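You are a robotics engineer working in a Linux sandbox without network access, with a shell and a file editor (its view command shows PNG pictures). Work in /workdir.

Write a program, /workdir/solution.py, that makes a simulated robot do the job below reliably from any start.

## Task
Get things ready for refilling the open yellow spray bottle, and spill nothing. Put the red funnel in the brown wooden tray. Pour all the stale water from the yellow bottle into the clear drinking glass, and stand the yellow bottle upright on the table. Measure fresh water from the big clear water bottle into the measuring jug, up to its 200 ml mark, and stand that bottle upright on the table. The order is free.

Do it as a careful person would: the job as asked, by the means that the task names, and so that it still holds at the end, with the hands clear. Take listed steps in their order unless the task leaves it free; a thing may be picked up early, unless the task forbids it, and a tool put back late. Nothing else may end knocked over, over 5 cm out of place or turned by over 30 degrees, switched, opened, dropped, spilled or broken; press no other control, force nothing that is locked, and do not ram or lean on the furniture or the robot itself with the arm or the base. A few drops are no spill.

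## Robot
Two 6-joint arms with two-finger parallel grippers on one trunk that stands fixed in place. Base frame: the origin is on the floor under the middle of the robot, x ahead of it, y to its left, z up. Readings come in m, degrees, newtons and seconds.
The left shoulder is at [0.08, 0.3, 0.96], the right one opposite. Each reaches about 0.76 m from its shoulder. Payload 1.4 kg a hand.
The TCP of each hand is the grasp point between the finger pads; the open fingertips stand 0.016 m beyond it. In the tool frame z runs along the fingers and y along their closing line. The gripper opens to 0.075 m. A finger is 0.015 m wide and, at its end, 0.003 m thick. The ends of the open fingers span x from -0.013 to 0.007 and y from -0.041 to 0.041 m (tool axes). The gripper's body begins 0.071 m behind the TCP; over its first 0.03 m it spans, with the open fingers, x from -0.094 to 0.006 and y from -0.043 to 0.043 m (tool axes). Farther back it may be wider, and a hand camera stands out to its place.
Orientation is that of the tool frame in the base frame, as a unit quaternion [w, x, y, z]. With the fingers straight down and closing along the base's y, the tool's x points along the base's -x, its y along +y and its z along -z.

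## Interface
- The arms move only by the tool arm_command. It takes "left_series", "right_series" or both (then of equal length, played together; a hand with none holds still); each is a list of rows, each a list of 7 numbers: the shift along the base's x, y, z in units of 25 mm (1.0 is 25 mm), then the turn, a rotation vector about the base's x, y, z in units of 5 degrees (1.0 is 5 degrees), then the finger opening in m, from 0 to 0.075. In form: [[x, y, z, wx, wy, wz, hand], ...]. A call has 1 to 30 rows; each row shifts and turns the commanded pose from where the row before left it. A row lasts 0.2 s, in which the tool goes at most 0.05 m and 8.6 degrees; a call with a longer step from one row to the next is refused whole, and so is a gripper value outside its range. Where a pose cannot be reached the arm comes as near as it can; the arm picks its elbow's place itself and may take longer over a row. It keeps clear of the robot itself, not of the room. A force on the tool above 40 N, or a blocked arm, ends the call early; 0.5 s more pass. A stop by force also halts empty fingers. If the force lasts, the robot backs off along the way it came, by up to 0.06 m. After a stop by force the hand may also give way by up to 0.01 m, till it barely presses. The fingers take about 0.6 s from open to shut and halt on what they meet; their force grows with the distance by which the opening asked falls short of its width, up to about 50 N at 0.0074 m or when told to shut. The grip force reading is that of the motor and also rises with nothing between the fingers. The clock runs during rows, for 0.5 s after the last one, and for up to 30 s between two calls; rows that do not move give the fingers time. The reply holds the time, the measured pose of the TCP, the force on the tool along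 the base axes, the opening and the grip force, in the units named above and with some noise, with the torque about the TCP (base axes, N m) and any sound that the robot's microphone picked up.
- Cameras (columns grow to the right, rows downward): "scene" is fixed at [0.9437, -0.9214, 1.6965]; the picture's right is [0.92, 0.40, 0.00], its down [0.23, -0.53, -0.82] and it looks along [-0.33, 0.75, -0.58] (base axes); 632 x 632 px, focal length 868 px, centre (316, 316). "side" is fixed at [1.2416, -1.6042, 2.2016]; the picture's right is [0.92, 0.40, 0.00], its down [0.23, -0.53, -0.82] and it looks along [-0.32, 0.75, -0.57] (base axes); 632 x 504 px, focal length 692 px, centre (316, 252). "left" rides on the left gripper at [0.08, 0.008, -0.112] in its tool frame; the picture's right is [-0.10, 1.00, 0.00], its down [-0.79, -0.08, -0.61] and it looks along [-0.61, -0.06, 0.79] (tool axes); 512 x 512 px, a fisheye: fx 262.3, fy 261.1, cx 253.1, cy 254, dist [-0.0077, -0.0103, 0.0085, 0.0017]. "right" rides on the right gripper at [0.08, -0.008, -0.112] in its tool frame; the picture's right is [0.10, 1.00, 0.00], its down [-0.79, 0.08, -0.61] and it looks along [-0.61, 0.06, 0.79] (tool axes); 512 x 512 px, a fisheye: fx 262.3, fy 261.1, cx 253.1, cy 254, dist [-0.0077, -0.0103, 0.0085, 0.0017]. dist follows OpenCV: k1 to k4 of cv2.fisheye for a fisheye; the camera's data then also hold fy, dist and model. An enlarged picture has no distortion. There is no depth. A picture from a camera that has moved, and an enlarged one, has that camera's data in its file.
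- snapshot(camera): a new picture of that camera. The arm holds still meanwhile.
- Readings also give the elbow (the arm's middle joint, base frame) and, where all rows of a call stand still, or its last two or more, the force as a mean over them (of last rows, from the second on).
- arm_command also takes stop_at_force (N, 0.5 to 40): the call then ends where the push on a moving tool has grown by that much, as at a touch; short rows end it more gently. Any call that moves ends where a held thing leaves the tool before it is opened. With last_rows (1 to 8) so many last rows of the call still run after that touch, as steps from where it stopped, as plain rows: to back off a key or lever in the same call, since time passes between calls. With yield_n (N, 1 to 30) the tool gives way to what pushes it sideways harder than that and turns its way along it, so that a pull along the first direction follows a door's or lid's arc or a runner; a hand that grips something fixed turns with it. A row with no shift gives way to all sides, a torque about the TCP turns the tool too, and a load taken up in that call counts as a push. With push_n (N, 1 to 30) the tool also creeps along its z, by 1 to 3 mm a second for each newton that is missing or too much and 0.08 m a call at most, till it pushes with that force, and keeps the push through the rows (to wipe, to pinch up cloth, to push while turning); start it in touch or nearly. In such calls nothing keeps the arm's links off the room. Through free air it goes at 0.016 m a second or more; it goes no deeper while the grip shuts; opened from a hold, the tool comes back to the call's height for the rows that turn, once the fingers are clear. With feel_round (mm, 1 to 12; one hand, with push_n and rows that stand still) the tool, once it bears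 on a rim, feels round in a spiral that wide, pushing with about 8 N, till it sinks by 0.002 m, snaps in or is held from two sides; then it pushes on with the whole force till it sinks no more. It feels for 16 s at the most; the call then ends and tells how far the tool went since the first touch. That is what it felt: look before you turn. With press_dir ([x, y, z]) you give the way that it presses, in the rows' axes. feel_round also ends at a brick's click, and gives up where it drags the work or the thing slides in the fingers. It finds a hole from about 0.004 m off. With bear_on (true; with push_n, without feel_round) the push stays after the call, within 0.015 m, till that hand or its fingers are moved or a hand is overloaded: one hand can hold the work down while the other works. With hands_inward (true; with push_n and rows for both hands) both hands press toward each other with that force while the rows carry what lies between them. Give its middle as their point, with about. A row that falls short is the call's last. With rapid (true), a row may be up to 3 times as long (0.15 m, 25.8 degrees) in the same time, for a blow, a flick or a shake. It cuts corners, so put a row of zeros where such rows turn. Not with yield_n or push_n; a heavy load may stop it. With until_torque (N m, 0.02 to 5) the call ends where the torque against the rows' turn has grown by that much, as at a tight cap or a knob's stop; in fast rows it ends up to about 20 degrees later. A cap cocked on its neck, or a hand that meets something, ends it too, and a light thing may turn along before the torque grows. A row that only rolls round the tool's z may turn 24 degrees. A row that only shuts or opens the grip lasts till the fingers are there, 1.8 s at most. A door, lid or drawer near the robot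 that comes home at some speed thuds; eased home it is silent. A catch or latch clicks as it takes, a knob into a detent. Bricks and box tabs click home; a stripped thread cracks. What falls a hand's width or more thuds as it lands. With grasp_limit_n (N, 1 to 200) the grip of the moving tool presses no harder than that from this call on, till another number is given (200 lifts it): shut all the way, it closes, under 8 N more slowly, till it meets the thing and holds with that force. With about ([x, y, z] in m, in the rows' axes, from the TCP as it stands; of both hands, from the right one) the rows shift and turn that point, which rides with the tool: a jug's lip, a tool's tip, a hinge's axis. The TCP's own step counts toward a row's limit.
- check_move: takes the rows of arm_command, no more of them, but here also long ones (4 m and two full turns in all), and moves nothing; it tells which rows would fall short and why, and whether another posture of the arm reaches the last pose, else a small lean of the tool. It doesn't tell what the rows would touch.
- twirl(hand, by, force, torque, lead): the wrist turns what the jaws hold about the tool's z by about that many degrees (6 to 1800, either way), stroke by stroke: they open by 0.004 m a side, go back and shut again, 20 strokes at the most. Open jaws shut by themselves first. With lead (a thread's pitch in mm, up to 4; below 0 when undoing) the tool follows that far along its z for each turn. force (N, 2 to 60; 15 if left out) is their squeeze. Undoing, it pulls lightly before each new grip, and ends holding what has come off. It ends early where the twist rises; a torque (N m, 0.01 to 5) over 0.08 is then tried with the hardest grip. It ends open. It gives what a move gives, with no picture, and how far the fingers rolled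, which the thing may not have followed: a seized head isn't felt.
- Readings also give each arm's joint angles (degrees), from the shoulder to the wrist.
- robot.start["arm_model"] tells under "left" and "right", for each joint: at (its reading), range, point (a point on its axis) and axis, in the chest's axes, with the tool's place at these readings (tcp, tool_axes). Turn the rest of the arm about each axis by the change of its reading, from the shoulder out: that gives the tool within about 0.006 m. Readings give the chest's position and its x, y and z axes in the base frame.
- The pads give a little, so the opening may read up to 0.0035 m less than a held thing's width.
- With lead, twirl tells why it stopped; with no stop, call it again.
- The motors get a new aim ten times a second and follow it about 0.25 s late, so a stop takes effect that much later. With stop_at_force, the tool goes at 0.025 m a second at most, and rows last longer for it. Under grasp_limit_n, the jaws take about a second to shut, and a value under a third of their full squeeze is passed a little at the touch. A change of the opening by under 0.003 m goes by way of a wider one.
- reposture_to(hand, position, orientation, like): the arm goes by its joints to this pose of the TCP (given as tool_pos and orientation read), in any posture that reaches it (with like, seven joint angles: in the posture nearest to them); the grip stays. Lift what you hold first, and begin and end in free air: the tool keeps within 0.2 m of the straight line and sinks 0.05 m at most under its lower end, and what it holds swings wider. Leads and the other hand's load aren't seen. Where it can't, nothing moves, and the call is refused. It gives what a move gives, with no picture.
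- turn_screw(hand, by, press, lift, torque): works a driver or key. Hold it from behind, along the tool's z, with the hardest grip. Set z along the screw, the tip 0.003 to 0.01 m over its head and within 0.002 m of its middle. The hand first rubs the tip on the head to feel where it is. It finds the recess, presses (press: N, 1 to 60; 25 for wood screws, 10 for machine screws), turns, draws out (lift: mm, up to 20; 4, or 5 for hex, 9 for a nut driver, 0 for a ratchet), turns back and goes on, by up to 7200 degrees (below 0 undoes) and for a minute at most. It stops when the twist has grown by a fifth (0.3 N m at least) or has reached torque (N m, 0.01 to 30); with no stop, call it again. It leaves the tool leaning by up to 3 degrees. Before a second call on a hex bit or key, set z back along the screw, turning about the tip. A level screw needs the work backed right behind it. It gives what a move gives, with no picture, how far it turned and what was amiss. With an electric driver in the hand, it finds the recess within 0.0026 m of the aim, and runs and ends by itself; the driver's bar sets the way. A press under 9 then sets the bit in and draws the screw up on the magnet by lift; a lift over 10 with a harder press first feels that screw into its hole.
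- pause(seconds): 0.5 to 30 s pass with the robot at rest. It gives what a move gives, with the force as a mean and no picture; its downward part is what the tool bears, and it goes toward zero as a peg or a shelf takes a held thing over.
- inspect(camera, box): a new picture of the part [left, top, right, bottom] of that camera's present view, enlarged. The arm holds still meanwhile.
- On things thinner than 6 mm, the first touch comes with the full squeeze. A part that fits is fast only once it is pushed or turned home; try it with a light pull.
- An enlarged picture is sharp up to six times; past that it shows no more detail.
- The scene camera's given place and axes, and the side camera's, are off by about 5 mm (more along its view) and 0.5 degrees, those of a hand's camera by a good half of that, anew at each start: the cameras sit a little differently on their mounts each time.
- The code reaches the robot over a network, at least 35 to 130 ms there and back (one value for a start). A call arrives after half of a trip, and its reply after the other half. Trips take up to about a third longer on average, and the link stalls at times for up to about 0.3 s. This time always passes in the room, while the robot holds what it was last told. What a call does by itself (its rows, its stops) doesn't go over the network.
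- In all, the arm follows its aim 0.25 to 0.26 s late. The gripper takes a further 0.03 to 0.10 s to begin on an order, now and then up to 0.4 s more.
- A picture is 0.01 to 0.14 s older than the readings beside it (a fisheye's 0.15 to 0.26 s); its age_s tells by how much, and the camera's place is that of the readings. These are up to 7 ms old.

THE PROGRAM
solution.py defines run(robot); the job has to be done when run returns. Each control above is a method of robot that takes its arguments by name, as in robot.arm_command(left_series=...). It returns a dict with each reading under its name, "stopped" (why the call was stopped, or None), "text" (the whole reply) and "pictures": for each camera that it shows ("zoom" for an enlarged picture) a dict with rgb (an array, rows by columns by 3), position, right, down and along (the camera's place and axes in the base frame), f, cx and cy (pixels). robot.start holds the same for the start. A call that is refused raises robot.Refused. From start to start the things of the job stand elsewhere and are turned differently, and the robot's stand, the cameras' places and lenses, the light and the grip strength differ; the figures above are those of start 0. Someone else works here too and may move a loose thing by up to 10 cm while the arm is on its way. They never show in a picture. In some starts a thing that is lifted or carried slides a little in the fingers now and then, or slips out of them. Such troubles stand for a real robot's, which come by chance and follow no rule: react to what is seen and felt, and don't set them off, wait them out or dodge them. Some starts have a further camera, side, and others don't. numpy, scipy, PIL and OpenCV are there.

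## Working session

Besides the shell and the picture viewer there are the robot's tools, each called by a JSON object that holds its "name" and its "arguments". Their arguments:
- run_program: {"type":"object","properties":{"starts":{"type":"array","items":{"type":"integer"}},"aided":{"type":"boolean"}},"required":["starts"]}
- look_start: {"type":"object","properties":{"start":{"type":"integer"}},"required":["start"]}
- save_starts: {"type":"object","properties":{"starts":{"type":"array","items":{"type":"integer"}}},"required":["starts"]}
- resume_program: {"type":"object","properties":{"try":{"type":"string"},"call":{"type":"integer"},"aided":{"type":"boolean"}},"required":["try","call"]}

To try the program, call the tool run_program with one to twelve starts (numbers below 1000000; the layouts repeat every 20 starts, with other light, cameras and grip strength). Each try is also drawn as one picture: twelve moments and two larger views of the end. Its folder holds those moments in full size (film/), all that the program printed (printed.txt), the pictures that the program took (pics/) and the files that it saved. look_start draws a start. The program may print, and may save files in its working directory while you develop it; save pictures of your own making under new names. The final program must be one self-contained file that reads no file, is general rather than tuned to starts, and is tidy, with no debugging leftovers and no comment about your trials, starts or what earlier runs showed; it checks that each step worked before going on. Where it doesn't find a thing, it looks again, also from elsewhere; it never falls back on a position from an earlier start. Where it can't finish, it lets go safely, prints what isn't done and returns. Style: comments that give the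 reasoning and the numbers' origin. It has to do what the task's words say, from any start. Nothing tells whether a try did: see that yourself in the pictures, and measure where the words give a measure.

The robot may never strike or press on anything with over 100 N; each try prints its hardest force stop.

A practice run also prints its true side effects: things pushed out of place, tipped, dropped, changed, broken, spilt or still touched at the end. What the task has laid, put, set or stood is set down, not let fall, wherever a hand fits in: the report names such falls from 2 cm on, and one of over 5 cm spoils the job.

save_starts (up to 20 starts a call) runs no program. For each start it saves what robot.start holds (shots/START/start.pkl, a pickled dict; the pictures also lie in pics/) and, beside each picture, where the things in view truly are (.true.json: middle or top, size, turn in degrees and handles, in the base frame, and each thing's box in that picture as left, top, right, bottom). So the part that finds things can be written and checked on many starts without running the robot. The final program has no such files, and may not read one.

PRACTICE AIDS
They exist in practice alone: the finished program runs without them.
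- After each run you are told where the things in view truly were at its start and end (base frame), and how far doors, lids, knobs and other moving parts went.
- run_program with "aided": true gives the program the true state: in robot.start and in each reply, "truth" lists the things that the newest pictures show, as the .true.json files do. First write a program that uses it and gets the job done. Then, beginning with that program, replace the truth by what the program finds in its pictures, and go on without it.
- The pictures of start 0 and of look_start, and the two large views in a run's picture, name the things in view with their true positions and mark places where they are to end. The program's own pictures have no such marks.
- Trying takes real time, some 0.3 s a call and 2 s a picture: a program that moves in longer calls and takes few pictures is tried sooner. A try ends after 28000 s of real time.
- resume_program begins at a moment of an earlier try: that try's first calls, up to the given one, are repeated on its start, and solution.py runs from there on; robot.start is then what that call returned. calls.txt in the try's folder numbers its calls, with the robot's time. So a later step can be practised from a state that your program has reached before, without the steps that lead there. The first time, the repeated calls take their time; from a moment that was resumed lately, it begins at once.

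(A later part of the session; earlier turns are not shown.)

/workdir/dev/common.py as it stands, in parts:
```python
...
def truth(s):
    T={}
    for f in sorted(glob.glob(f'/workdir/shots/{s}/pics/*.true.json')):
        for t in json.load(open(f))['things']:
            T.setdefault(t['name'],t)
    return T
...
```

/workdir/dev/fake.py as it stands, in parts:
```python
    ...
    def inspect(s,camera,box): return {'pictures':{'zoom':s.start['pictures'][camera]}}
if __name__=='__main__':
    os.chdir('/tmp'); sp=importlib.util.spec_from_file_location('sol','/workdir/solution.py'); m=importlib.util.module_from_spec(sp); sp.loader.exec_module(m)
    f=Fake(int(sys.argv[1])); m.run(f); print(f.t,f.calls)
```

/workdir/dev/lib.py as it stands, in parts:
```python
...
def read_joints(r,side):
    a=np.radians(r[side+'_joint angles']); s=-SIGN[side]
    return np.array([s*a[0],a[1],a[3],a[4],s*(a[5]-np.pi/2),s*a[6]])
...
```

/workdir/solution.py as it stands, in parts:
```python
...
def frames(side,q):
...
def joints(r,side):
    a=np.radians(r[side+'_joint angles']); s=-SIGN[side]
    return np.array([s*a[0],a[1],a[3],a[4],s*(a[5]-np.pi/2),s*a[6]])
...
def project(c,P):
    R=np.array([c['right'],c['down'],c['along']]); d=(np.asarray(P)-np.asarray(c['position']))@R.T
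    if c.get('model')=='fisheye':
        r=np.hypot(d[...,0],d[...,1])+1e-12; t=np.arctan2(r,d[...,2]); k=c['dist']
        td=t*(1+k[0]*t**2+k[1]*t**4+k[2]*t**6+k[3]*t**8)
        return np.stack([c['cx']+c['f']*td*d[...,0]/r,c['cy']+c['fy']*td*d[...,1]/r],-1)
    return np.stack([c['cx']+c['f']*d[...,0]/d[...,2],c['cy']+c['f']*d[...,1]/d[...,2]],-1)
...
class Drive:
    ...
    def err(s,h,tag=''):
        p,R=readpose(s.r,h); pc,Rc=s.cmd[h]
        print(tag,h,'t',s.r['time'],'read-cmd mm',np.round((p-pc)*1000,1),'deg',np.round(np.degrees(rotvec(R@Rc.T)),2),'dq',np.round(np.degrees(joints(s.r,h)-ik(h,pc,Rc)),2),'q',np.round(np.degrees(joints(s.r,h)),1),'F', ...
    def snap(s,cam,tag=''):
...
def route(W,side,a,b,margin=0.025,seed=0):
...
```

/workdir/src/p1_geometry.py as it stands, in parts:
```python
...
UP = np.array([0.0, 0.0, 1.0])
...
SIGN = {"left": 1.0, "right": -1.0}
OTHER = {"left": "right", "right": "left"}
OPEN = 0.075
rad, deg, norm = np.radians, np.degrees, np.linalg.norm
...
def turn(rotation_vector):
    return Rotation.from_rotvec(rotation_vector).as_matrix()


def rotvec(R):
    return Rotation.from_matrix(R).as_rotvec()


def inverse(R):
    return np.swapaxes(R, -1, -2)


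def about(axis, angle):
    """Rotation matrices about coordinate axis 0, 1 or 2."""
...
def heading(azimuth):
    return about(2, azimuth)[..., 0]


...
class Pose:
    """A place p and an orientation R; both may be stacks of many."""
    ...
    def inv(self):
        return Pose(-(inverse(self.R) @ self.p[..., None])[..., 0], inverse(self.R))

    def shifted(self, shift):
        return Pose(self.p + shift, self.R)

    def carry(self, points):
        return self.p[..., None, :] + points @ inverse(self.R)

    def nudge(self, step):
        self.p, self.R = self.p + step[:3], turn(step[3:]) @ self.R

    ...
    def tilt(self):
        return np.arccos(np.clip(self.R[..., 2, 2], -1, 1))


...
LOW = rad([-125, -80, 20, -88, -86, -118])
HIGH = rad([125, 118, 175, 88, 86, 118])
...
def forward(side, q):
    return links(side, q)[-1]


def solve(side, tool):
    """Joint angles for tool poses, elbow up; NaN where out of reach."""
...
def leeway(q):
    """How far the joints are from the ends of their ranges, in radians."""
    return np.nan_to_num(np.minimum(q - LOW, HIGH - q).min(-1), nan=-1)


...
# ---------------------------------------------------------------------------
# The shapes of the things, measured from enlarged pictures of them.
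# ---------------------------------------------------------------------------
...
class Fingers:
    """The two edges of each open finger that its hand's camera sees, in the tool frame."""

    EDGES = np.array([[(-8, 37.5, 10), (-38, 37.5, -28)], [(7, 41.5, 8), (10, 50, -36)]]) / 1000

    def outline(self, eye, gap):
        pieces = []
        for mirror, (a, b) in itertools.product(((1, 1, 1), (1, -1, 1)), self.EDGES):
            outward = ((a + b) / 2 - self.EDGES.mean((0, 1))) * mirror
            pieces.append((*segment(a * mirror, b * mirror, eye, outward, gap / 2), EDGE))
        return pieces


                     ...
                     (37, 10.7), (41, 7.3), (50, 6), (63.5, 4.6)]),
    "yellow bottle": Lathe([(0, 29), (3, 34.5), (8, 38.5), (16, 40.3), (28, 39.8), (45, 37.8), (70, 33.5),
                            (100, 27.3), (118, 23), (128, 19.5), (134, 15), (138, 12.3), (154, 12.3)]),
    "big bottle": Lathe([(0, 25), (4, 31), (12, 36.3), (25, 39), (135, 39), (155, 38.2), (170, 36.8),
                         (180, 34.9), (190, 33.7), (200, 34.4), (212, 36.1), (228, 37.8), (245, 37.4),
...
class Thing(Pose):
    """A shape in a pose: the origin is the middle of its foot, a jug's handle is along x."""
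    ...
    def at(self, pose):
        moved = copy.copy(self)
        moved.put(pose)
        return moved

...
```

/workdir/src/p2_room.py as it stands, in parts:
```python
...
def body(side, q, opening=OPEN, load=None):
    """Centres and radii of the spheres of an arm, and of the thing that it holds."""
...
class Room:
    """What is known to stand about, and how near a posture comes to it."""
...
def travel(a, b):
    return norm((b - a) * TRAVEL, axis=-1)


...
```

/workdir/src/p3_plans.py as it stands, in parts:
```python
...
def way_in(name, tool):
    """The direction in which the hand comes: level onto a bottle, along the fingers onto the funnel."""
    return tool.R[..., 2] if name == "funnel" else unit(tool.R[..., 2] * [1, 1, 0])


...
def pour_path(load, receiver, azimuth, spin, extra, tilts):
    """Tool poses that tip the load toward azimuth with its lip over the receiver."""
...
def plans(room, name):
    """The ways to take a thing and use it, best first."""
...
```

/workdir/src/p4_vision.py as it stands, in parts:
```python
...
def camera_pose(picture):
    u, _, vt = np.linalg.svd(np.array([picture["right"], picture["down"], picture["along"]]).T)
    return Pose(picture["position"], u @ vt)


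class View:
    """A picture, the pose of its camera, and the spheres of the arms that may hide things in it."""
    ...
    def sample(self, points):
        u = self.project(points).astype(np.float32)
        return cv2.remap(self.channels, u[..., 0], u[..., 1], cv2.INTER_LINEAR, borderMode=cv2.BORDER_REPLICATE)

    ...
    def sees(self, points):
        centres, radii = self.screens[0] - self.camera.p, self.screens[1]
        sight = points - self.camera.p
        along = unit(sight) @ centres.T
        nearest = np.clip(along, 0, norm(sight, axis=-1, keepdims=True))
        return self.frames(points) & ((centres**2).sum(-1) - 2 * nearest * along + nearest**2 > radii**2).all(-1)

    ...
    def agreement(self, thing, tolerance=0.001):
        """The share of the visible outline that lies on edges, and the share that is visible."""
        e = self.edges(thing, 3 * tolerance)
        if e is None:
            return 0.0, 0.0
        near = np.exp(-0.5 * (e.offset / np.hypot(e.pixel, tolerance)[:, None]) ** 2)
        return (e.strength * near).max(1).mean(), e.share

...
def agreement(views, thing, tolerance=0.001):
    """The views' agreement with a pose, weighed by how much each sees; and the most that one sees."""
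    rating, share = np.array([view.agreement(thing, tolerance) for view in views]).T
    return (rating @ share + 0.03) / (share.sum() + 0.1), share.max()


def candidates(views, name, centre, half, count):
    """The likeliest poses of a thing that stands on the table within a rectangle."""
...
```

View /workdir/view/a.png

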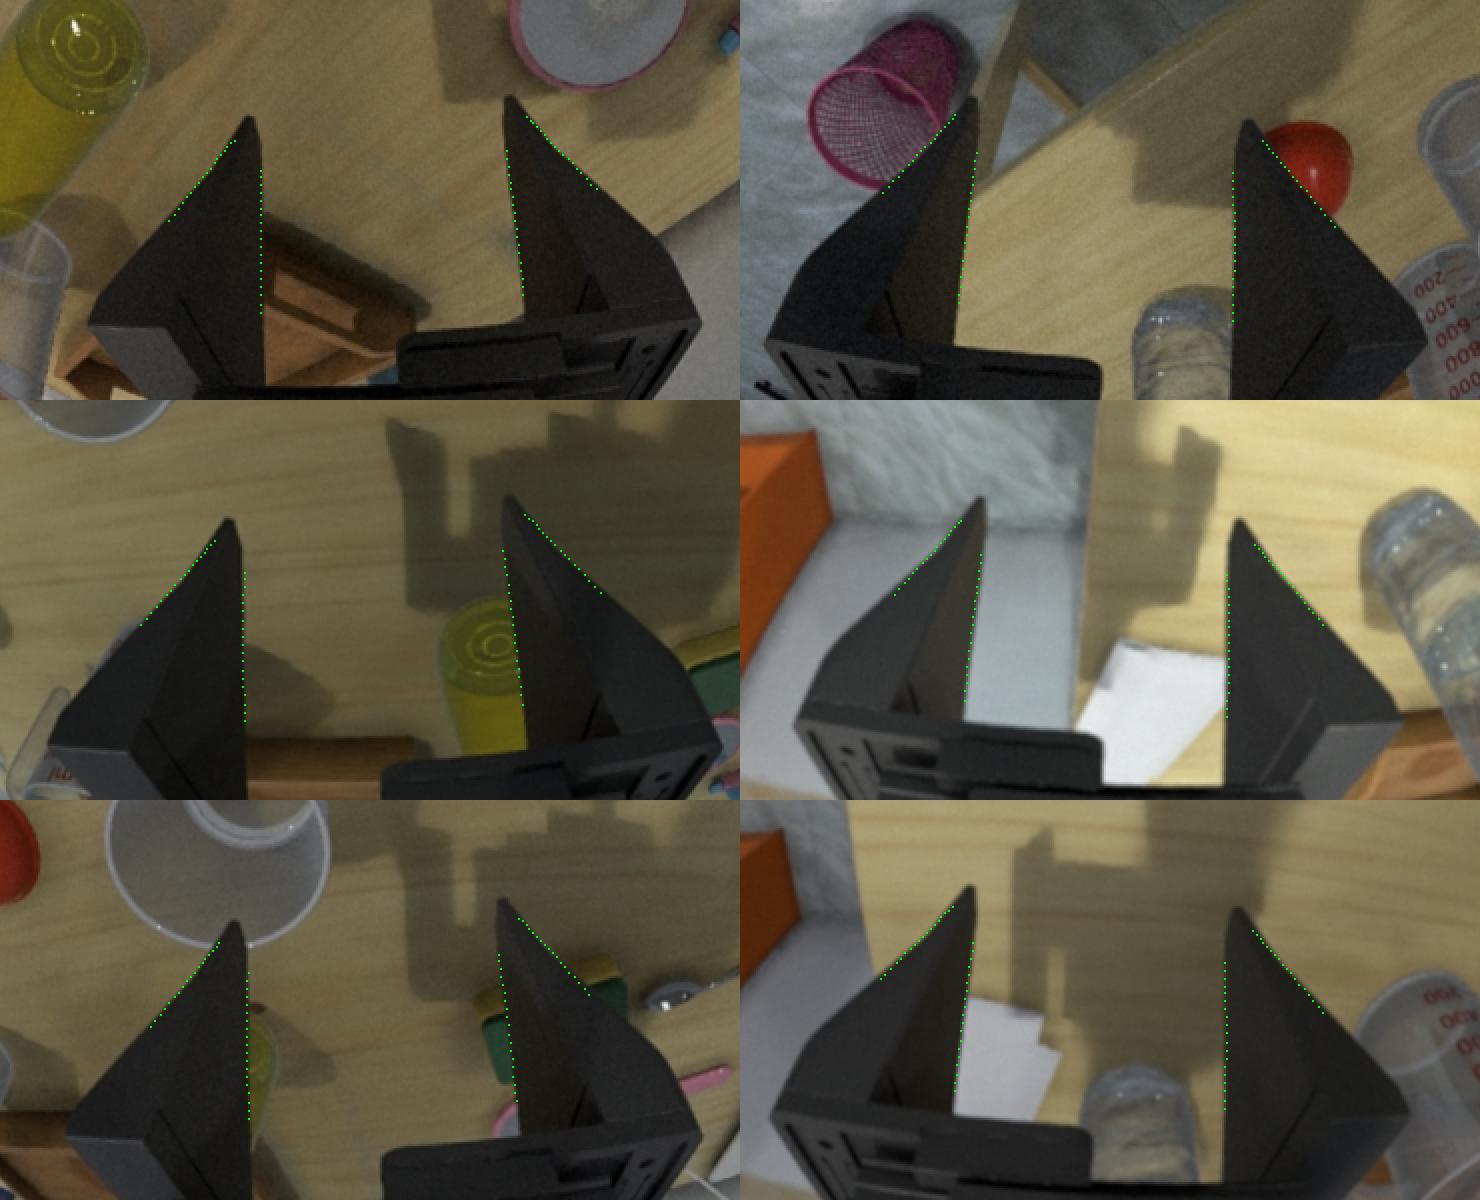

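```bash
cd /workdir/src; sed -i 's/EDGES = np.array(\[\[(-8, 37.5, 10), (-38, 37.5, -28)\], \[(7, 41.5, 8), (10, 50, -36)\]\]) \/ 1000/EDGES = np.array([[(-9.1, 37.3, 10), (-34.3, 37.3, -28)], [(3.5, 42.1, 8), (11.3, 47.3, -36)]]) \/ 1000/' p1_geometry.py
cat > p5_arm.py <<'E'


# ---------------------------------------------------------------------------
# Moving an arm. Postures here are true ones; the motors read them less an offset.
# ---------------------------------------------------------------------------


class Trouble(Exception):
    """A step did not work out; the job may be tried again from where things stand."""


class Moved(Trouble):
    """A thing is no longer where the plan had it."""


class Dropped(Trouble):
    """The held thing has left the fingers."""


class Arm:
    def __init__(self, robot, side):
        self.robot, self.side = robot, side
        self.opening, self.load = OPEN, None
        self.offset = np.zeros(6)  # true less read angles, from the hand camera's pictures
        self.trim = np.zeros(6)  # what the soft joints must be told beyond where they are to go
        self.note(robot.start)
        self.told = self.read  # the posture last commanded
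        seen = forward(side, self.read).inv() @ camera_pose(robot.start["pictures"][side])
        self.mount = Pose((0.08, 0.008 * SIGN[side], -0.112), seen.R)

    def note(self, reply):
        """Keep the readings; their seven angles hold one idle joint and are mirrored on the left."""
        a, mirror = rad(reply[self.side + "_joint angles"]), -SIGN[self.side]
        self.read = np.array([mirror * a[0], a[1], a[3], a[4], mirror * (a[5] - np.pi / 2), mirror * a[6]])
        self.width = reply[self.side + "_gripper_width"]
        self.time = reply["time"]

    @property
    def posture(self):
        return self.read + self.offset

    @property
    def tool(self):
        return forward(self.side, self.posture)

    def balls(self):
        return body(self.side, self.posture, self.width, self.load)

    def play(self, postures):
        """Command these motor postures, one for each row."""
        poses = forward(self.side, np.vstack([self.told, postures]))
        turns = deg(rotvec(poses.R[1:] @ inverse(poses.R[:-1])))
        rows = np.c_[np.diff(poses.p, axis=0) / 0.025, turns / 5, np.full(len(turns), self.opening)]
        reply = self.robot.arm_command(**{self.side + "_series": rows.tolist()})
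        self.note(reply)
        self.told = postures[-1]
        if reply["stopped"]:
            self.told, self.trim = self.read, np.zeros(6)
        if self.load is not None and self.width < GRIPS[self.load.name].width / 3:
            raise Dropped(f"the {self.load.name} left the fingers")
        if reply["stopped"]:
            raise Trouble(f"the {self.side} arm was stopped: {reply['stopped']}")

    def glide(self, goal, pace=1.0, rest=0):
        """Go to a posture in a straight line of the joints, easing in and out so that water stays calm."""
        start = self.told
        end = np.clip(goal - self.offset + self.trim, LOW + 0.005, HIGH - 0.005)
        poses = forward(self.side, np.linspace(start, end, 21))
        shift = norm(np.diff(poses.p, axis=0), axis=1).max() * 20
        swing = max(norm(rotvec(poses.R[1:] @ inverse(poses.R[:-1])), axis=1).max() * 20, np.abs(end - start).max())
        rows = np.pi / 2 * max(shift / 0.045, swing / rad(8)) / pace  # a row may go 0.05 m and 8.6 degrees
        calls = int(rows / 26) + 1
        ease = (1 - np.cos(np.linspace(0, np.pi, int(rows / calls) + 2)[1:])) / 2
        for k in range(calls):
            shares = (k + np.append(ease, np.ones(rest * (k == calls - 1)))) / calls
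            self.play(start + (end - start) * shares[:, None])

    def step(self, goal, pace=0.5):
        """Go to a posture near by, and learn from what is left over for the next step."""
        self.glide(goal, pace, rest=1)
        self.trim = np.clip(self.trim + 0.7 * (goal - self.posture), -rad(4), rad(4))

    def settle(self, goal, within=0.0015):
        for _ in range(4):
            self.step(goal)
            left = forward(self.side, goal).inv() @ self.tool
            if norm(left.p) < within and norm(rotvec(left.R)) < within * 10:
                return

    def reach(self, tool):
        """The posture for a tool pose."""
        q = solve(self.side, tool)
        if leeway(q - self.offset).min() < -rad(1):
            raise Trouble(f"a pose is out of the {self.side} arm's reach")
        return q

    def slide(self, goal, stride=0.02):
        """Take the tool to a pose along a straight line, in strides that correct one another."""
        start = self.tool
        for share in np.linspace(0, 1, int(norm(goal.p - start.p) / stride) + 2)[1:]:
            R = turn(rotvec(goal.R @ start.R.T) * share) @ start.R
            self.step(self.reach(Pose(start.p + (goal.p - start.p) * share, R)))

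    def grip(self, opening):
        self.opening = opening
        self.play(np.tile(self.told, (5, 1)))
E
cat > p6_eyes.py <<'E'


# ---------------------------------------------------------------------------
# Finding the things, and keeping track of them and of the hands.
# ---------------------------------------------------------------------------

BEAM = Thing("beam", (0, 0, 0))
LOOSE = ("funnel", "yellow bottle", "big bottle", "jug", "glass", "tray")
NOTHING = np.zeros((0, 3)), np.zeros(0)
CAMERA_SLACK = [0.004] * 3 + [0.005] * 3  # of the room's cameras, from the task's figures


def standing_slack(thing, shift):
    """A thing on the table may shift and, where that shows, turn."""
    return [shift, shift, 0, 0, 0, 10 * shift * (thing.name in ("tray", "jug"))]


def coloured(views, thing):
    """How much of the funnel's inside looks red, or of the yellow bottle's yellow; None for other things."""
    if thing.name not in ("funnel", "yellow bottle"):
        return None
    heights = np.linspace(0.005, 0.03, 6) if thing.name == "funnel" else np.linspace(0.03, 0.12, 8)
    points = thing.carry((UP * heights[:, None] + heading(rad([0, 90, 180, 270]))[:, None] * 0.012).reshape(-1, 3))
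    total = count = 0
    for view in views:
        _, yellowness, redness = view.sample(points[None])[0].T
        good = (redness - 0.4) / 0.3 if thing.name == "funnel" else (yellowness - 3 * redness - 0.3) / 0.35
        seen = view.sees(points)
        total, count = total + np.clip(good, 0, 1) @ seen, count + seen.sum()
    return total / (count + 2)


def belief(views, thing):
    """How sure it is that the thing is in this pose (0 to 1), and how much of it the best view shows."""
    rating, share = agreement(views, thing)
    colour = coloured(views, thing)
    return (rating if colour is None else (rating + colour) / 2), share


def turn_jug(views, jug):
    """Turn the jug to where its spout and handle fit best."""
    options = [Thing("jug", jug.p, about(2, yaw)) for yaw in rad(np.arange(0, 360, 10))]
    return max(options, key=lambda option: agreement(views, option, 0.0015)[0])


class Eyes:
    def __init__(self, robot, arms, room):
        self.robot, self.arms, self.room = robot, arms, room
        self.lenses = robot.start["pictures"]
        self.fixed = {name: camera_pose(picture) for name, picture in self.lenses.items() if name not in SIGN}

    def screens(self, camera):
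        """The arms' spheres, without those round a hand camera's own eye."""
        parts = []
        for side, arm in self.arms.items():
            centres, radii = arm.balls()
            k = np.r_[0:CAMERA.start, FINGERS] if side == camera else np.r_[0:FINGERS.stop]
            parts.append((centres[k], radii[k]))
        return np.vstack([part[0] for part in parts]), np.concatenate([part[1] for part in parts])

    def look(self, name):
        picture = self.robot.snapshot(camera=name)["pictures"][name]
        camera = self.fixed[name] if name in self.fixed else self.arms[name].tool @ self.arms[name].mount
        view = View(picture, camera, self.screens(name))
        view.name = name
        return view

    def enlarge(self, view, centre, half):
        """A new, enlarged picture of a place from the same camera; None if that doesn't show it."""
        if not view.frames(centre):
            return None
        size = np.array(view.channels.shape[1::-1])
        corners = view.project(centre + np.array(list(itertools.product((-half, half), (-half, half), [0]))) @ view.camera.R.T)
        box = np.r_[np.maximum(corners.min(0), 0), np.minimum(corners.max(0), size)]
        picture = self.robot.inspect(camera=view.name, box=box.round().astype(int).tolist())["pictures"]["zoom"]
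        closer = View(picture, view.camera, self.screens(view.name))
        closer.name = view.name
        return closer

    def search(self, views, name, centre, half):
        """The best pose of a thing within a rectangle, with its belief."""
        best, best_belief = None, 0
        others = [thing for thing in self.room.things.values() if thing.name not in (name, "tray")]
        for thing in candidates(views, name, centre, half, 5):
            if thing.name == "jug":
                thing = turn_jug(views, thing)
            fit([(view, thing) for view in views], {thing: standing_slack(thing, 0.01)}, 0.008)
            taken = any(norm((other.p - thing.p)[:2]) < 0.06 for other in others)
            sure, share = belief(views, thing)
            if not taken and share > 0.25 and sure > best_belief:
                best, best_belief = thing, sure
        return best, best_belief

    def sight_hand(self, arm, doubt=1.0):
        """Find the hand's true pose from its camera's picture of the known things."""
        view = self.look(arm.side)
        things = [BEAM, *self.room.things.values()]
        pairs, expected = [(view, thing) for thing in things], Pose(view.camera.p, view.camera.R)
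        slack = {view.camera: [0.005 * doubt] * 3 + [0.02 * doubt] * 3}
        rng, trials = np.random.default_rng(0), []
        for k in range(round(3 * doubt)):
            view.camera.put(expected.shifted(rng.normal(size=3) * 0.004 * doubt * (k > 0)))
            aim(view, things, 0.05 * doubt, rolls=np.array([-1, 0, 1]) * 0.02 * doubt)
            fit(pairs, slack, 0.01)
            trials.append((sum(np.prod(view.agreement(thing)) for thing in things), view.camera.p, view.camera.R))
        view.camera.put(Pose(*max(trials, key=lambda trial: trial[0])[1:]))
        fit(pairs, {**slack, **{thing: standing_slack(thing, 0.001) for thing in things[1:]}}, 0.003)
        offset = solve(arm.side, view.camera @ arm.mount.inv()) - arm.read
        if np.abs(offset).max() < rad(10):
            arm.offset = offset
        return view

    def sight_load(self, arm, view):
        """Find how the held thing lies in the fingers."""
        held = arm.load.at(view.camera @ arm.mount.inv() @ arm.load)
        fit([(view, held)], {held: [0.004] * 3 + [0.04] * 3}, 0.008)
        arm.load = held.at(arm.mount @ view.camera.inv() @ held)

    def survey(self):
        """Calibrate the cameras and find all things; both arms are parked."""
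        views = [self.look(name) for name in self.fixed]
        for view in views:
            aim(view, [BEAM], 0.02)
            fit([(view, BEAM)], {view.camera: CAMERA_SLACK}, 0.005)
        for name in LOOSE:
            area = ((0.7, 0.1), (0.22, 0.45)) if name == "tray" else ((0.53, 0.05), (0.37, 0.55))
            self.room.things[name], sure = self.search(views, name, *area)
        things = list(self.room.things.values())
        pairs = [(view, thing) for view in views for thing in [BEAM, *things]]
        for view, thing in itertools.product(views, things):
            if thing.name != "tray":
                closer = self.enlarge(view, thing.p + UP * thing.shape.height / 2, max(0.55 * thing.shape.height, 0.11))
                if closer is not None:
                    pairs.append((closer, thing))
        jug = self.room.things["jug"]
        jug.put(turn_jug([view for view, thing in pairs if thing is jug], jug))
        fit(pairs, {**{view.camera: CAMERA_SLACK for view in views},
                    **{thing: standing_slack(thing, 0.005) for thing in things}}, 0.004)
        tray = self.room.things["tray"]
        back = tray.R[:, 1] * np.sign(tray.R[0, 1])
        self.room.wall = back, back @ tray.p + 0.19
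        for arm in self.arms.values():
            fingers, view = Thing("fingers", (0, 0, 0)), self.sight_hand(arm, doubt=2.5)
            fit([(View(view.lens, arm.mount, NOTHING), fingers)], {arm.mount: [0.003] * 6}, 0.005)
            arm.offset = solve(arm.side, view.camera @ arm.mount.inv()) - arm.read
E
cat > p7_job.py <<'E'


# ---------------------------------------------------------------------------
# The job.
# ---------------------------------------------------------------------------


class Job:
    def __init__(self, robot):
        self.arms = {side: Arm(robot, side) for side in SIGN}
        self.room = Room()
        self.eyes = Eyes(robot, self.arms, self.room)

    def rise(self, arm):
        """Go straight up out of the things, leaning the hand only as far as its wrist asks."""
        tool, leans = arm.tool, rad(np.arange(60))
        turns = turn(np.cross(heading(arm.posture[0]), UP) * leans[:, None]) @ tool.R
        path = []
        for z in np.arange(tool.p[2] + 0.02, 1.16, 0.02):
            options = solve(arm.side, Pose(np.tile([*tool.p[:2], z], (len(leans), 1)), turns))
            path.append(options[np.argmax(options[:, 3] < rad(82))])
        if path:
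            arm.play(np.array(path))

    def go(self, arm, goal, most_tilt=np.pi):
        """Travel to a posture round whatever stands in the way."""
        self.room.arms = {side: each.balls() for side, each in self.arms.items()}
        path = route(self.room, arm.side, arm.posture, goal, max(arm.width, arm.opening), arm.load, most_tilt)
        if path is None:
            raise Trouble(f"no free way for the {arm.side} arm")
        for q in path[1:]:
            arm.glide(q, pace=1 if arm.load is None else 0.7)

    def park(self, arm):
        if travel(arm.posture, PARK[arm.side]) > 0.08:
            arm.trim = np.zeros(6)
            self.go(arm, PARK[arm.side])

    def take(self, plan):
        arm, name = self.arms[plan.side], plan.load.name
        grip, thing = GRIPS[name], self.room.things[name]
        self.park(self.arms[OTHER[arm.side]])
        arm.opening = grip.opening
        self.go(arm, plan.q[3])
        for left in (1, 0.55, 0):
            arm.step(plan.q[3]) if left == 1 else None
            self.eyes.sight_hand(arm, 2 if left == 1 else 1)
            goal = Pose(thing.p, about(2, plan.azimuth)) @ plan.load.inv()
            way = way_in(name, goal) * grip.standoff
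            arm.settle(arm.reach(goal.shifted(-way * min(1, left + 0.5))), 0.003)
            arm.slide(goal.shifted(-way * left))
        self.eyes.sight_hand(arm)
        arm.settle(arm.reach(Pose(thing.p, about(2, plan.azimuth)) @ plan.load.inv()), 0.002)
        arm.grip(0)
        if abs(arm.width - grip.width) > 0.008:
            raise Trouble(f"the fingers did not close on the {name}")
        arm.load = thing.at(arm.tool.inv() @ Pose(thing.p, about(2, plan.azimuth)))
        del self.room.things[name]
        arm.slide(goal.shifted(UP * grip.rise))
        self.eyes.sight_load(arm, self.eyes.sight_hand(arm))
        return arm

    def put(self, arm, place):
        """Stand the held thing in this pose, let go and draw the hand back."""
        name = arm.load.name
        grip = GRIPS[name]
        self.go(arm, arm.reach(place.shifted(UP * grip.rise) @ arm.load.inv()), self.most_tilt(arm))
        arm.step(arm.reach(place.shifted(UP * grip.rise) @ arm.load.inv()))
        self.eyes.sight_load(arm, self.eyes.sight_hand(arm, 1.5))
        goal = place @ arm.load.inv()
        arm.slide(goal.shifted(UP * 0.008))
        for depth in np.arange(-0.004, 0.02, 0.004):
            before = arm.tool.p[2]
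            arm.glide(arm.reach(goal.shifted(-UP * depth)), rest=1)
            if depth >= 0 and before - arm.tool.p[2] < 0.0015:
                break
        thing = arm.load.at(arm.tool @ arm.load)
        self.room.things[name] = thing.at(Pose([*thing.p[:2], place.p[2]]))
        arm.load = None
        arm.grip(grip.opening)
        self.eyes.sight_hand(arm)
        goal = Pose(self.room.things[name].p - place.p + goal.p, goal.R)
        arm.settle(arm.reach(goal), 0.002)
        arm.slide(goal.shifted(-way_in(name, goal) * grip.standoff))

    def most_tilt(self, arm):
        return POURS[arm.load.name].tilts[0] + rad(4) if arm.load.name in POURS else np.pi
E
cd ../dev; cat > rec.py <<'E'


# ---- development harness: records every call ----
import pickle, time as _time
np.set_printoptions(precision=1, suppress=True, linewidth=200)
class Rec:
    def __init__(s, robot):
        s.robot, s.start, s.Refused, s.log, s.tag = robot, robot.start, robot.Refused, [], ''
        s.truth = {t['name']: t for t in robot.start.get('truth', [])}
        s.keep('start', {}, robot.start)
    def keep(s, name, kw, r):
        r2 = dict(r); r2['pictures'] = {k: dict(p, rgb=cv2.imencode('.png', p['rgb'], [cv2.IMWRITE_PNG_COMPRESSION, 1])[1]) for k, p in r.get('pictures', {}).items()}
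        s.log.append(dict(name=name, kw=kw, reply=r2, tag=s.tag, state=s.state() if hasattr(s, 'job') else None)); s.last = r
        s.truth.update({t['name']: t for t in r.get('truth', [])})
    def state(s):
        j = s.job
        return dict(arms={h: dict(read=a.read, offset=a.offset, trim=a.trim, told=a.told, width=a.width, mount=(a.mount.p, a.mount.R), load=a.load and (a.load.name, a.load.p, a.load.R)) for h, a in j.arms.items()},
                    things={n: (t.p, t.R) for n, t in j.room.things.items() if t is not None}, fixed={n: (c.p, c.R) for n, c in j.eyes.fixed.items()})
    def __getattr__(s, name):
        if name == 'job': raise AttributeError(name)
        def call(**kw):
            r = getattr(s.robot, name)(**kw); s.keep(name, kw, r); return r
        return call
    def dump(s): pickle.dump(s.log, open('rec.pkl', 'wb'))
TRUE = {'funnel': 'funnel', 'yellow bottle': 'yellow spray bottle', 'glass': 'tumbler', 'jug': 'measuring jug', 'big bottle': 'big water bottle', 'tray': 'tray'}
def true_pose(R, name):
    t = R.truth.get(TRUE[name])
    if t is None: return None
    c = np.array(t.get('centre', t.get('top'))); M = about(2, rad(t['yaw']))
    return Pose(np.array([c[0], c[1], t.get('foot_top_z', [.75])[0]]) - M[:, 0] * {'jug': .0135, 'funnel': .0055}.get(name, 0), M)
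E
cat > x1.py <<'E'
def run(robot):
    R=Rec(robot)
    try: exp(R)
    except Exception:
        import traceback; traceback.print_exc()
    finally: R.dump()
def exp(R):
    j=R.job=Job(R); E=j.eyes
    def errs():
        print(len(R.log),'err',{n[:3]:((t.p-true_pose(R,n).p)*1000).round(0).tolist() for n,t in j.room.things.items() if true_pose(R,n)})
    sh=E.sight_hand
    def sight(arm,doubt=1):
        t0=arm.tool; v=sh(arm,doubt); d=t0.inv()@arm.tool
        print(' ',len(R.log)-1,'sight',arm.side[0],'t',arm.time,'off',deg(arm.offset),'d',d.p*1000,deg(rotvec(d.R)),'trim',deg(arm.trim),{t.name[:3]:'%.2f/%.1f'%v.agreement(t) for t in j.room.things.values() if v.agreement(t)[1]>.1}); return v
    E.sight_hand=sight
    for a in j.arms.values(): j.rise(a)
    for h,a in j.arms.items(): a.glide(PARK[h],rest=1)
    E.survey(); errs(); print('jug yaw',deg(rotvec(j.room.things['jug'].R@true_pose(R,'jug').R.T)))
    for n in ('funnel','yellow bottle','big bottle'):
        R.tag=n; plan=plans(j.room,n)[0]; home=Pose(j.room.things[n].p,about(2,plan.azimuth)); print(n,plan.side,plan.value,deg(plan.dip),deg(plan.azimuth))
        arm=j.take(plan); print(len(R.log),'taken',arm.width,(plan.load.inv()@arm.load).p*1000,deg(rotvec((plan.load.inv()@arm.load).R)))
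        if n=='funnel': j.put(arm,plan.use.pose)
        else:
            rec=j.room.things[POURS[n].into]; pour=POURS[n]; other=j.arms[OTHER[arm.side]]
            Q=lambda t:arm.reach(pour_path(arm.load,rec,*plan.use.style,np.atleast_1d(t)))[0]
            j.go(arm,Q(pour.tilts[0]),j.most_tilt(arm)); arm.settle(Q(pour.tilts[0]),.003)
            E.sight_load(arm,E.sight_hand(arm,1.5)); arm.settle(Q(pour.tilts[0]),.003)
            fixed=[E.look(c) for c in E.fixed]; ov=E.sight_hand(other)
            for t in ((80,90,95,100,105,112,120,130) if n[0]=='y' else (64,70,74,76,78,79,80,81,82,83,84)):
                R.tag='%s %d'%(n,t); arm.step(Q(rad(t)),.3); th=arm.tool@arm.load
                print(len(R.log),'tilt',t,'%.1f'%deg(th.tilt()),arm.time,arm.width,R.last[arm.side+'_ft_force'],R.last[arm.side+'_wrist_torque'],R.last['text'][-120:] if 'sound' in R.last['text'] else '')
                for v in fixed: E.enlarge(v,rec.p+UP*rec.shape.height*.75,.13)
                E.look(arm.side)
                if n[0]=='b': E.enlarge(ov,rec.p+UP*.08,.13)
            R.tag='back'
            for t in pour.tilts[::-1]:
                if t<th.tilt(): arm.glide(Q(t),.7)
            j.put(arm,home)
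        print(len(R.log),'put'); E.look('scene'); errs()
    for a in j.arms.values(): j.park(a)
    R.tag='end'
    for v in [E.look(c) for c in E.fixed]:
        for n in ('jug','glass','yellow bottle','big bottle'): t=j.room.things[n]; E.enlarge(v,t.p+UP*.07,.11)
E
cat > build.sh <<'E'
#!/bin/bash
# build.sh [experiment.py]: the program, with the recording harness if an experiment is given
cd /workdir/dev
if [ -z "$1" ]; then cat ../src/p[0-9]_*.py > ../solution.py; else cat ../src/p[0-9]_*.py rec.py "$@" > ../solution.py; fi
python -m py_compile ../solution.py
E
chmod +x build.sh; ./build.sh x1.py
cat > fake2.py <<'E'
# dry run on a kinematic stand-in with start pictures only
import sys,importlib.util,os; from lib import *
class Fake:
    class Refused(Exception): pass
    def __init__(s,n):
        s.start=start(n); s.start['truth']=list(truth(n).values()); s.pose={h:forward(h,read_joints(s.start,h)) for h in SIGN}; s.t=0; s.calls=0; s.w={h:.075 for h in SIGN}
    def reply(s):
        r=dict(s.start); r['time']=round(s.t,1)
        for h in SIGN:
            q=deg(solve(h,s.pose[h])); g=-SIGN[h]; r[h+'_joint angles']=[g*q[0],q[1],0,q[2],q[3],90+g*q[4],g*q[5]]; r[h+'_gripper_width']=s.w[h]
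        return r
    def arm_command(s,**k):
        s.calls+=1; s.t+=.5
        for h in SIGN:
            assert len(k.get(h+'_series',[]))<=30
            for row in k.get(h+'_series',[]):
                assert norm(row[:3])<=2 and norm(row[3:6])*5<=8.6,row
                s.pose[h].nudge(np.r_[np.array(row[:3])*.025,rad(row[3:6])*5]); s.t+=.2
                if row[6]>0: s.w[h]=row[6]
                elif s.w[h] in (.075,.05): z=s.pose[h].p[2]; s.w[h]=.012 if z<.82 else .057 if z<.9 else .068
        r=s.reply(); r['pictures']={}; return r
    def snapshot(s,camera): r=s.reply(); r['pictures']={camera:s.start['pictures'][camera]}; return r
    def inspect(s,camera,box): return {'pictures':{'zoom':s.start['pictures'][camera]}}
if __name__=='__main__':
    os.chdir('/tmp'); sp=importlib.util.spec_from_file_location('sol','/workdir/solution.py'); m=importlib.util.module_from_spec(sp); sp.loader.exec_module(m)
    m.Eyes.sight_hand=lambda s,arm,doubt=1:s.look(arm.side); m.Eyes.sight_load=lambda *a:None
    f=Fake(int(sys.argv[1])); m.run(f); print(f.t,f.calls)
E
time python fake2.py 5 | cut -c1-200 | grep -v sight
```

```text
19 err {'fun': [0.0, -0.0, 0.0], 'yel': [2.0, -1.0, 0.0], 'big': [-1.0, 1.0, 0.0], 'jug': [-0.0, 1.0, 0.0], 'gla': [-0.0, 1.0, 0.0], 'tra': [-1.0, -1.0, 0.0]}
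jug yaw [ 0.   0.  -0.9]
funnel right -0.3822004944298758 40.0 112.5
40 taken 0.012 [0. 0. 0.] [ 0. -0.  0.]
62 put
63 err {'yel': [2.0, -1.0, 0.0], 'big': [-1.0, 1.0, 0.0], 'jug': [-0.0, 1.0, 0.0], 'gla': [-0.0, 1.0, 0.0], 'tra': [-1.0, -1.0, 0.0], 'fun': [342.0, -30.0, 9.0]}
yellow bottle left -0.4942940614215128 20.0 -52.50000000000001
87 taken 0.057 [ 0.  0. -0.] [-0.  0.  0.]
97 tilt 80 80.0 96.9 0.057 [-0.6, -0.1, 0.6] [0.01, 0.0, 0.02] 
101 tilt 90 90.0 99.0 0.057 [-0.6, -0.1, 0.6] [0.01, 0.0, 0.02] 
105 tilt 95 95.0 100.5 0.057 [-0.6, -0.1, 0.6] [0.01, 0.0, 0.02] 
109 tilt 100 100.0 102.0 0.057 [-0.6, -0.1, 0.6] [0.01, 0.0, 0.02] 
113 tilt 105 105.0 103.5 0.057 [-0.6, -0.1, 0.6] [0.01, 0.0, 0.02] 
117 tilt 112 112.0 105.2 0.057 [-0.6, -0.1, 0.6] [0.01, 0.0, 0.02] 
121 tilt 120 120.0 107.1 0.057 [-0.6, -0.1, 0.6] [0.01, 0.0, 0.02] 
125 tilt 130 130.0 109.2 0.057 [-0.6, -0.1, 0.6] [0.01, 0.0, 0.02] 
154 put
155 err {'big': [-1.0, 1.0, 0.0], 'jug': [-0.0, 1.0, 0.0], 'gla': [-0.0, 1.0, 0.0], 'tra': [-1.0, -1.0, 0.0], 'fun': [342.0, -30.0, 9.0], 'yel': [2.0, -1.0, 0.0]}
big bottle right -0.21972006344705625 0.0 7.499999999999999
180 taken 0.068 [ 0.  0. -0.] [0. 0. 0.]
191 tilt 64 64.0 180.3 0.068 [-0.9, 0.2, 0.2] [0.0, 0.01, 0.01] 
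196 tilt 70 70.0 181.8 0.068 [-0.9, 0.2, 0.2] [0.0, 0.01, 0.01] 
201 tilt 74 74.0 183.1 0.068 [-0.9, 0.2, 0.2] [0.0, 0.01, 0.01] 
206 tilt 76 76.0 184.2 0.068 [-0.9, 0.2, 0.2] [0.0, 0.01, 0.01] 
211 tilt 78 78.0 185.3 0.068 [-0.9, 0.2, 0.2] [0.0, 0.01, 0.01] 
216 tilt 79 79.0 186.2 0.068 [-0.9, 0.2, 0.2] [0.0, 0.01, 0.01] 
221 tilt 80 80.0 187.1 0.068 [-0.9, 0.2, 0.2] [0.0, 0.01, 0.01] 
226 tilt 81 81.0 188.0 0.068 [-0.9, 0.2, 0.2] [0.0, 0.01, 0.01] 
231 tilt 82 82.0 188.9 0.068 [-0.9, 0.2, 0.2] [0.0, 0.01, 0.01] 
236 tilt 83 83.0 189.8 0.068 [-0.9, 0.2, 0.2] [0.0, 0.01, 0.01] 
241 tilt 84 84.0 190.7 0.068 [-0.9, 0.2, 0.2] [0.0, 0.01, 0.01] 
270 put
271 err {'jug': [-0.0, 1.0, 0.0], 'gla': [-0.0, 1.0, 0.0], 'tra': [-1.0, -1.0, 0.0], 'fun': [342.0, -30.0, 9.0], 'yel': [2.0, -1.0, 0.0], 'big': [-1.0, 1.0, 0.0]}
226.79999999999728 158
real	0m13.095s
user	0m13.072s
sys	0m0.344s
```

{"name": "run_program", "arguments": {"starts": [5], "aided": true}}

```text
start 5: the program ran to its end; ended at 217 s after 182 calls; force stops 0; side effects: water bottle is still touched; picture: runs/005_start5/film.png
truly, at the start (base frame, m): funnel middle [0.354, -0.039, 0.782], turned 8.0 degrees; tray top [0.73, -0.01, 0.759], turned -90.0 degrees; yellow spray bottle middle [0.548, 0.186, 0.827], turned 25.0 degrees; tumbler middle [0.394, 0.167, 0.796], turned -79.0 degrees; pine table top [0.578, 0.2, 0.75], turned -90.0 degrees; big water bottle middle [0.609, -0.257, 0.908], turned -155.0 degrees; measuring jug middle [0.53, -0.035, 0.822], turned -90.0 degrees; sponge middle [0.56, 0.4, 0.766]; paper towel middle [0.628, -0.397, 0.755], its own corners [[0.541, -0.333, 0.752], [0.541, -0.333, 0.753], [0.734, -0.376, 0.755], [0.734, -0.376, 0.755]], 54%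 lying open; paper towel middle [0.629, -0.399, 0.757], its own corners [[0.542, -0.334, 0.754], [0.541, -0.336, 0.755], [0.735, -0.379, 0.757], [0.735, -0.378, 0.756]], 54% lying open; paper towel middle [0.636, -0.383, 0.751], its own corners [[0.576, -0.321, 0.75], [0.576, -0.321, 0.751], [0.72, -0.361, 0.751], [0.72, -0.361, 0.75]], 54% lying open; paper towel middle [0.637, -0.385, 0.752], its own corners [[0.575, -0.323, 0.752], [0.575, -0.324, 0.752], [0.722, -0.363, 0.752], [0.722, -0.363, 0.751]], 55% lying open; paper towel middle [0.642, -0.396, 0.754], its own corners [[0.568, -0.33, 0.754], [0.568, -0.33, 0.755], [0.74, -0.377, 0.754], [0.74, -0.377, 0.753]], 54% lying open; paper towel middle [0.644, -0.394, 0.753], its own corners [[0.572, -0.325, 0.753], [0.572, -0.325, 0.753], [0.742, -0.38, 0.751], [0.742, -0.379, 0.75]], 54% lying open; teaspoon middle [0.555, 0.54, 0.757], turned -82.0 degrees; hand mirror middle [0.69, 0.48, 0.756], turned -86.0 degrees
truly, at the end (base frame, m): funnel middle [0.697, -0.073, 0.791], turned -68.0 degrees; tray top [0.73, -0.01, 0.759], turned -90.0 degrees; yellow spray bottle middle [0.55, 0.187, 0.827], turned 25.0 degrees; tumbler middle [0.394, 0.167, 0.796], turned -79.0 degrees; pine table top [0.578, 0.2, 0.75], turned -90.0 degrees; big water bottle middle [0.608, -0.256, 0.908], turned -156.0 degrees; measuring jug middle [0.53, -0.035, 0.822], turned -90.0 degrees; paper towel middle [0.636, -0.383, 0.751], its own corners [[0.576, -0.321, 0.75], [0.576, -0.321, 0.751], [0.72, -0.361, 0.751], [0.72, -0.361, 0.75]], 54% lying open; paper towel middle [0.637, -0.385, 0.752], its own corners [[0.575, -0.323, 0.752], [0.575, -0.324, 0.752], [0.722, -0.363, 0.752], [0.722, -0.363, 0.751]], 55% lying open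; paper towel middle [0.629, -0.399, 0.757], its own corners [[0.542, -0.334, 0.754], [0.541, -0.336, 0.755], [0.735, -0.379, 0.757], [0.735, -0.378, 0.756]], 54% lying open; paper towel middle [0.628, -0.397, 0.755], its own corners [[0.541, -0.333, 0.752], [0.541, -0.333, 0.753], [0.734, -0.376, 0.755], [0.734, -0.376, 0.755]], 54% lying open; paper towel middle [0.644, -0.394, 0.753], its own corners [[0.572, -0.325, 0.753], [0.572, -0.325, 0.753], [0.742, -0.38, 0.751], [0.742, -0.379, 0.75]], 54% lying open; paper towel middle [0.642, -0.396, 0.754], its own corners [[0.568, -0.33, 0.754], [0.568, -0.33, 0.755], [0.74, -0.377, 0.754], [0.74, -0.377, 0.753]], 54% lying open; bottle cap middle [0.8, -0.25, 0.759], turned -90.0 degrees; wooden tray middle [0.73, -0.01, 0.781], turned -90.0 degrees; spray head middle [0.904, 0.089, 0.847], turned -104.0 degrees
truly, parts that move: blue sprayer nozzle turns from 0 (shut) to 180 (open) degrees: 180 at the start, 180 to 180 on the way, 180 at the end; blue sprayer trigger turns from 0 (shut) to 24 (open) degrees: -0 at the start, -0 to -0 on the way, -0 at the end; yellow sprayer nozzle turns from 0 (shut) to 180 (open) degrees: 180 at the start, 180 to 180 on the way, 180 at the end; yellow sprayer trigger turns from 0 (shut) to 24 (open) degrees: -0 at the start, -0 to -0 on the way, -0 at the end
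133.2 0.0599 [0.6, 1.3, 0.6] [-0.06, 0.08, -0.05] 
104 tilt 90 89.6 135.9 0.0599 [-2.3, 2.3, -0.2] [-0.1, -0.02, -0.06] 
108 tilt 95 95.0 137.8 0.0599 [-1.0, 1.4, -0.3] [-0.08, 0.06, -0.06] 
112 tilt 100 100.0 139.8 0.0599 [-2.9, 3.2, -0.5] [-0.08, 0.06, -0.01] 
116 tilt 105 105.0 141.7 0.0597 [-2.1, 3.0, -0.1] [-0.09, 0.0, -0.04] 
120 tilt 112 112.4 143.9 0.0597 [-2.1, 3.6, -0.2] [-0.09, 0.07, -0.03] 
124 tilt 120 119.9 146.2 0.0597 [-1.9, 3.6, 0.0] [-0.12, 0.08, -0.01] 
128 tilt 130 129.8 148.9 0.0597 [-1.3, 2.9, 0.5] [-0.08, 0.02, 0.04] 
  142 sight l t 165.5 off [ 0.1 -0.9  1.1 -0.9  0.6  2. ] d [5.  1.  0.3] [0.3 0.3 0.2] trim [ 0.   0.6  0.1 -0.5  0.2 -0.6] {'big': '0.61/0.8', 'jug': '0.45/1.0', 'gla': '0.61/0.1', 'tra': '0.48/1.0', 'fun': '0.60/1.0'}
  150 sight l t 174.6 off [-0.  -0.9  1.3 -1.4  0.4  2. ] d [-0.2 -0.2  0.6] [-0.2 -0.1  0.2] trim [ 0.   0.5  0.3 -1.   0.4 -0.2] {'big': '0.54/0.6', 'jug': '0.39/0.8', 'gla': '0.42/0.2', 'tra': '0.52/1.0', 'fun': '0.40/1.0', 'yel': '0.79/1.0'}
157 put
158 err {'big': [-1.0, -1.0, 0.0], 'jug': [1.0, 0.0, 0.0], 'gla': [1.0, -0.0, 0.0], 'tra': [0.0, -1.0, 0.0], 'fun': [-0.0, -2.0, 0.0], 'yel': [2.0, -0.0, 0.0]}
big bottle right -0.21758965472720673 0.0 7.499999999999999
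  164 sight r t 197.2 off [ 0.3 -0.2 -0.6  2.2  1.7  0.8] d [ 6.1  4.6 14.2] [0.1 1.2 0.2] trim [ 0.1  0.3 -0.2 -0.4  0.3  0.2] {'big': '0.78/0.8', 'jug': '0.29/0.3', 'tra': '0.32/0.6', 'fun': '0.57/1.0'}
  168 sight r t 201.3 off [ 0.6 -0.5 -0.5  2.5  1.9  0.7] d [-0.1  2.2 -0.5] [-0.1  0.2 -0. ] trim [-0.2 -0.5  0.3 -0.  -0.2  0.1] {'big': '0.78/0.8', 'jug': '0.26/0.3', 'tra': '0.31/0.6', 'fun': '0.64/0.9'}
  172 sight r t 205.1 off [ 0.2  0.  -0.4  1.7  1.5  0.8] d [ 0.6 -2.6  0. ] [ 0.1 -0.4  0.1] trim [ 0.2  0.4 -0.4  0.7  0.3 -0. ] {'big': '0.76/0.7', 'jug': '0.12/0.1', 'tra': '0.26/0.5', 'fun': '0.81/0.6'}
  177 sight r t 210.1 off [ 0.1  0.6 -0.2  0.6  1.3  1. ] d [ 2.5 -0.4 -0.4] [-0.1 -0.3  0.2] trim [ 0.4  0.5 -0.4  0.9  0.7 -0.1] {'big': '0.65/0.6', 'tra': '0.21/0.5', 'fun': '0.85/0.5'}
Traceback (most recent call last):
  File "solution.py", line 1216, in run
    try: exp(R)
         ~~~^^^
  File "solution.py", line 1234, in exp
    arm=j.take(plan); print(len(R.log),'taken',arm.width,(plan.load.inv()@arm.load).p*1000,deg(rotvec((plan.load.inv()@arm.load).R)))
  File "solution.py", line 1152, in take
    raise Trouble(f"the fingers did not close on the {name}")
<run_path>.Trouble: the fingers did not close on the big bottle
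```

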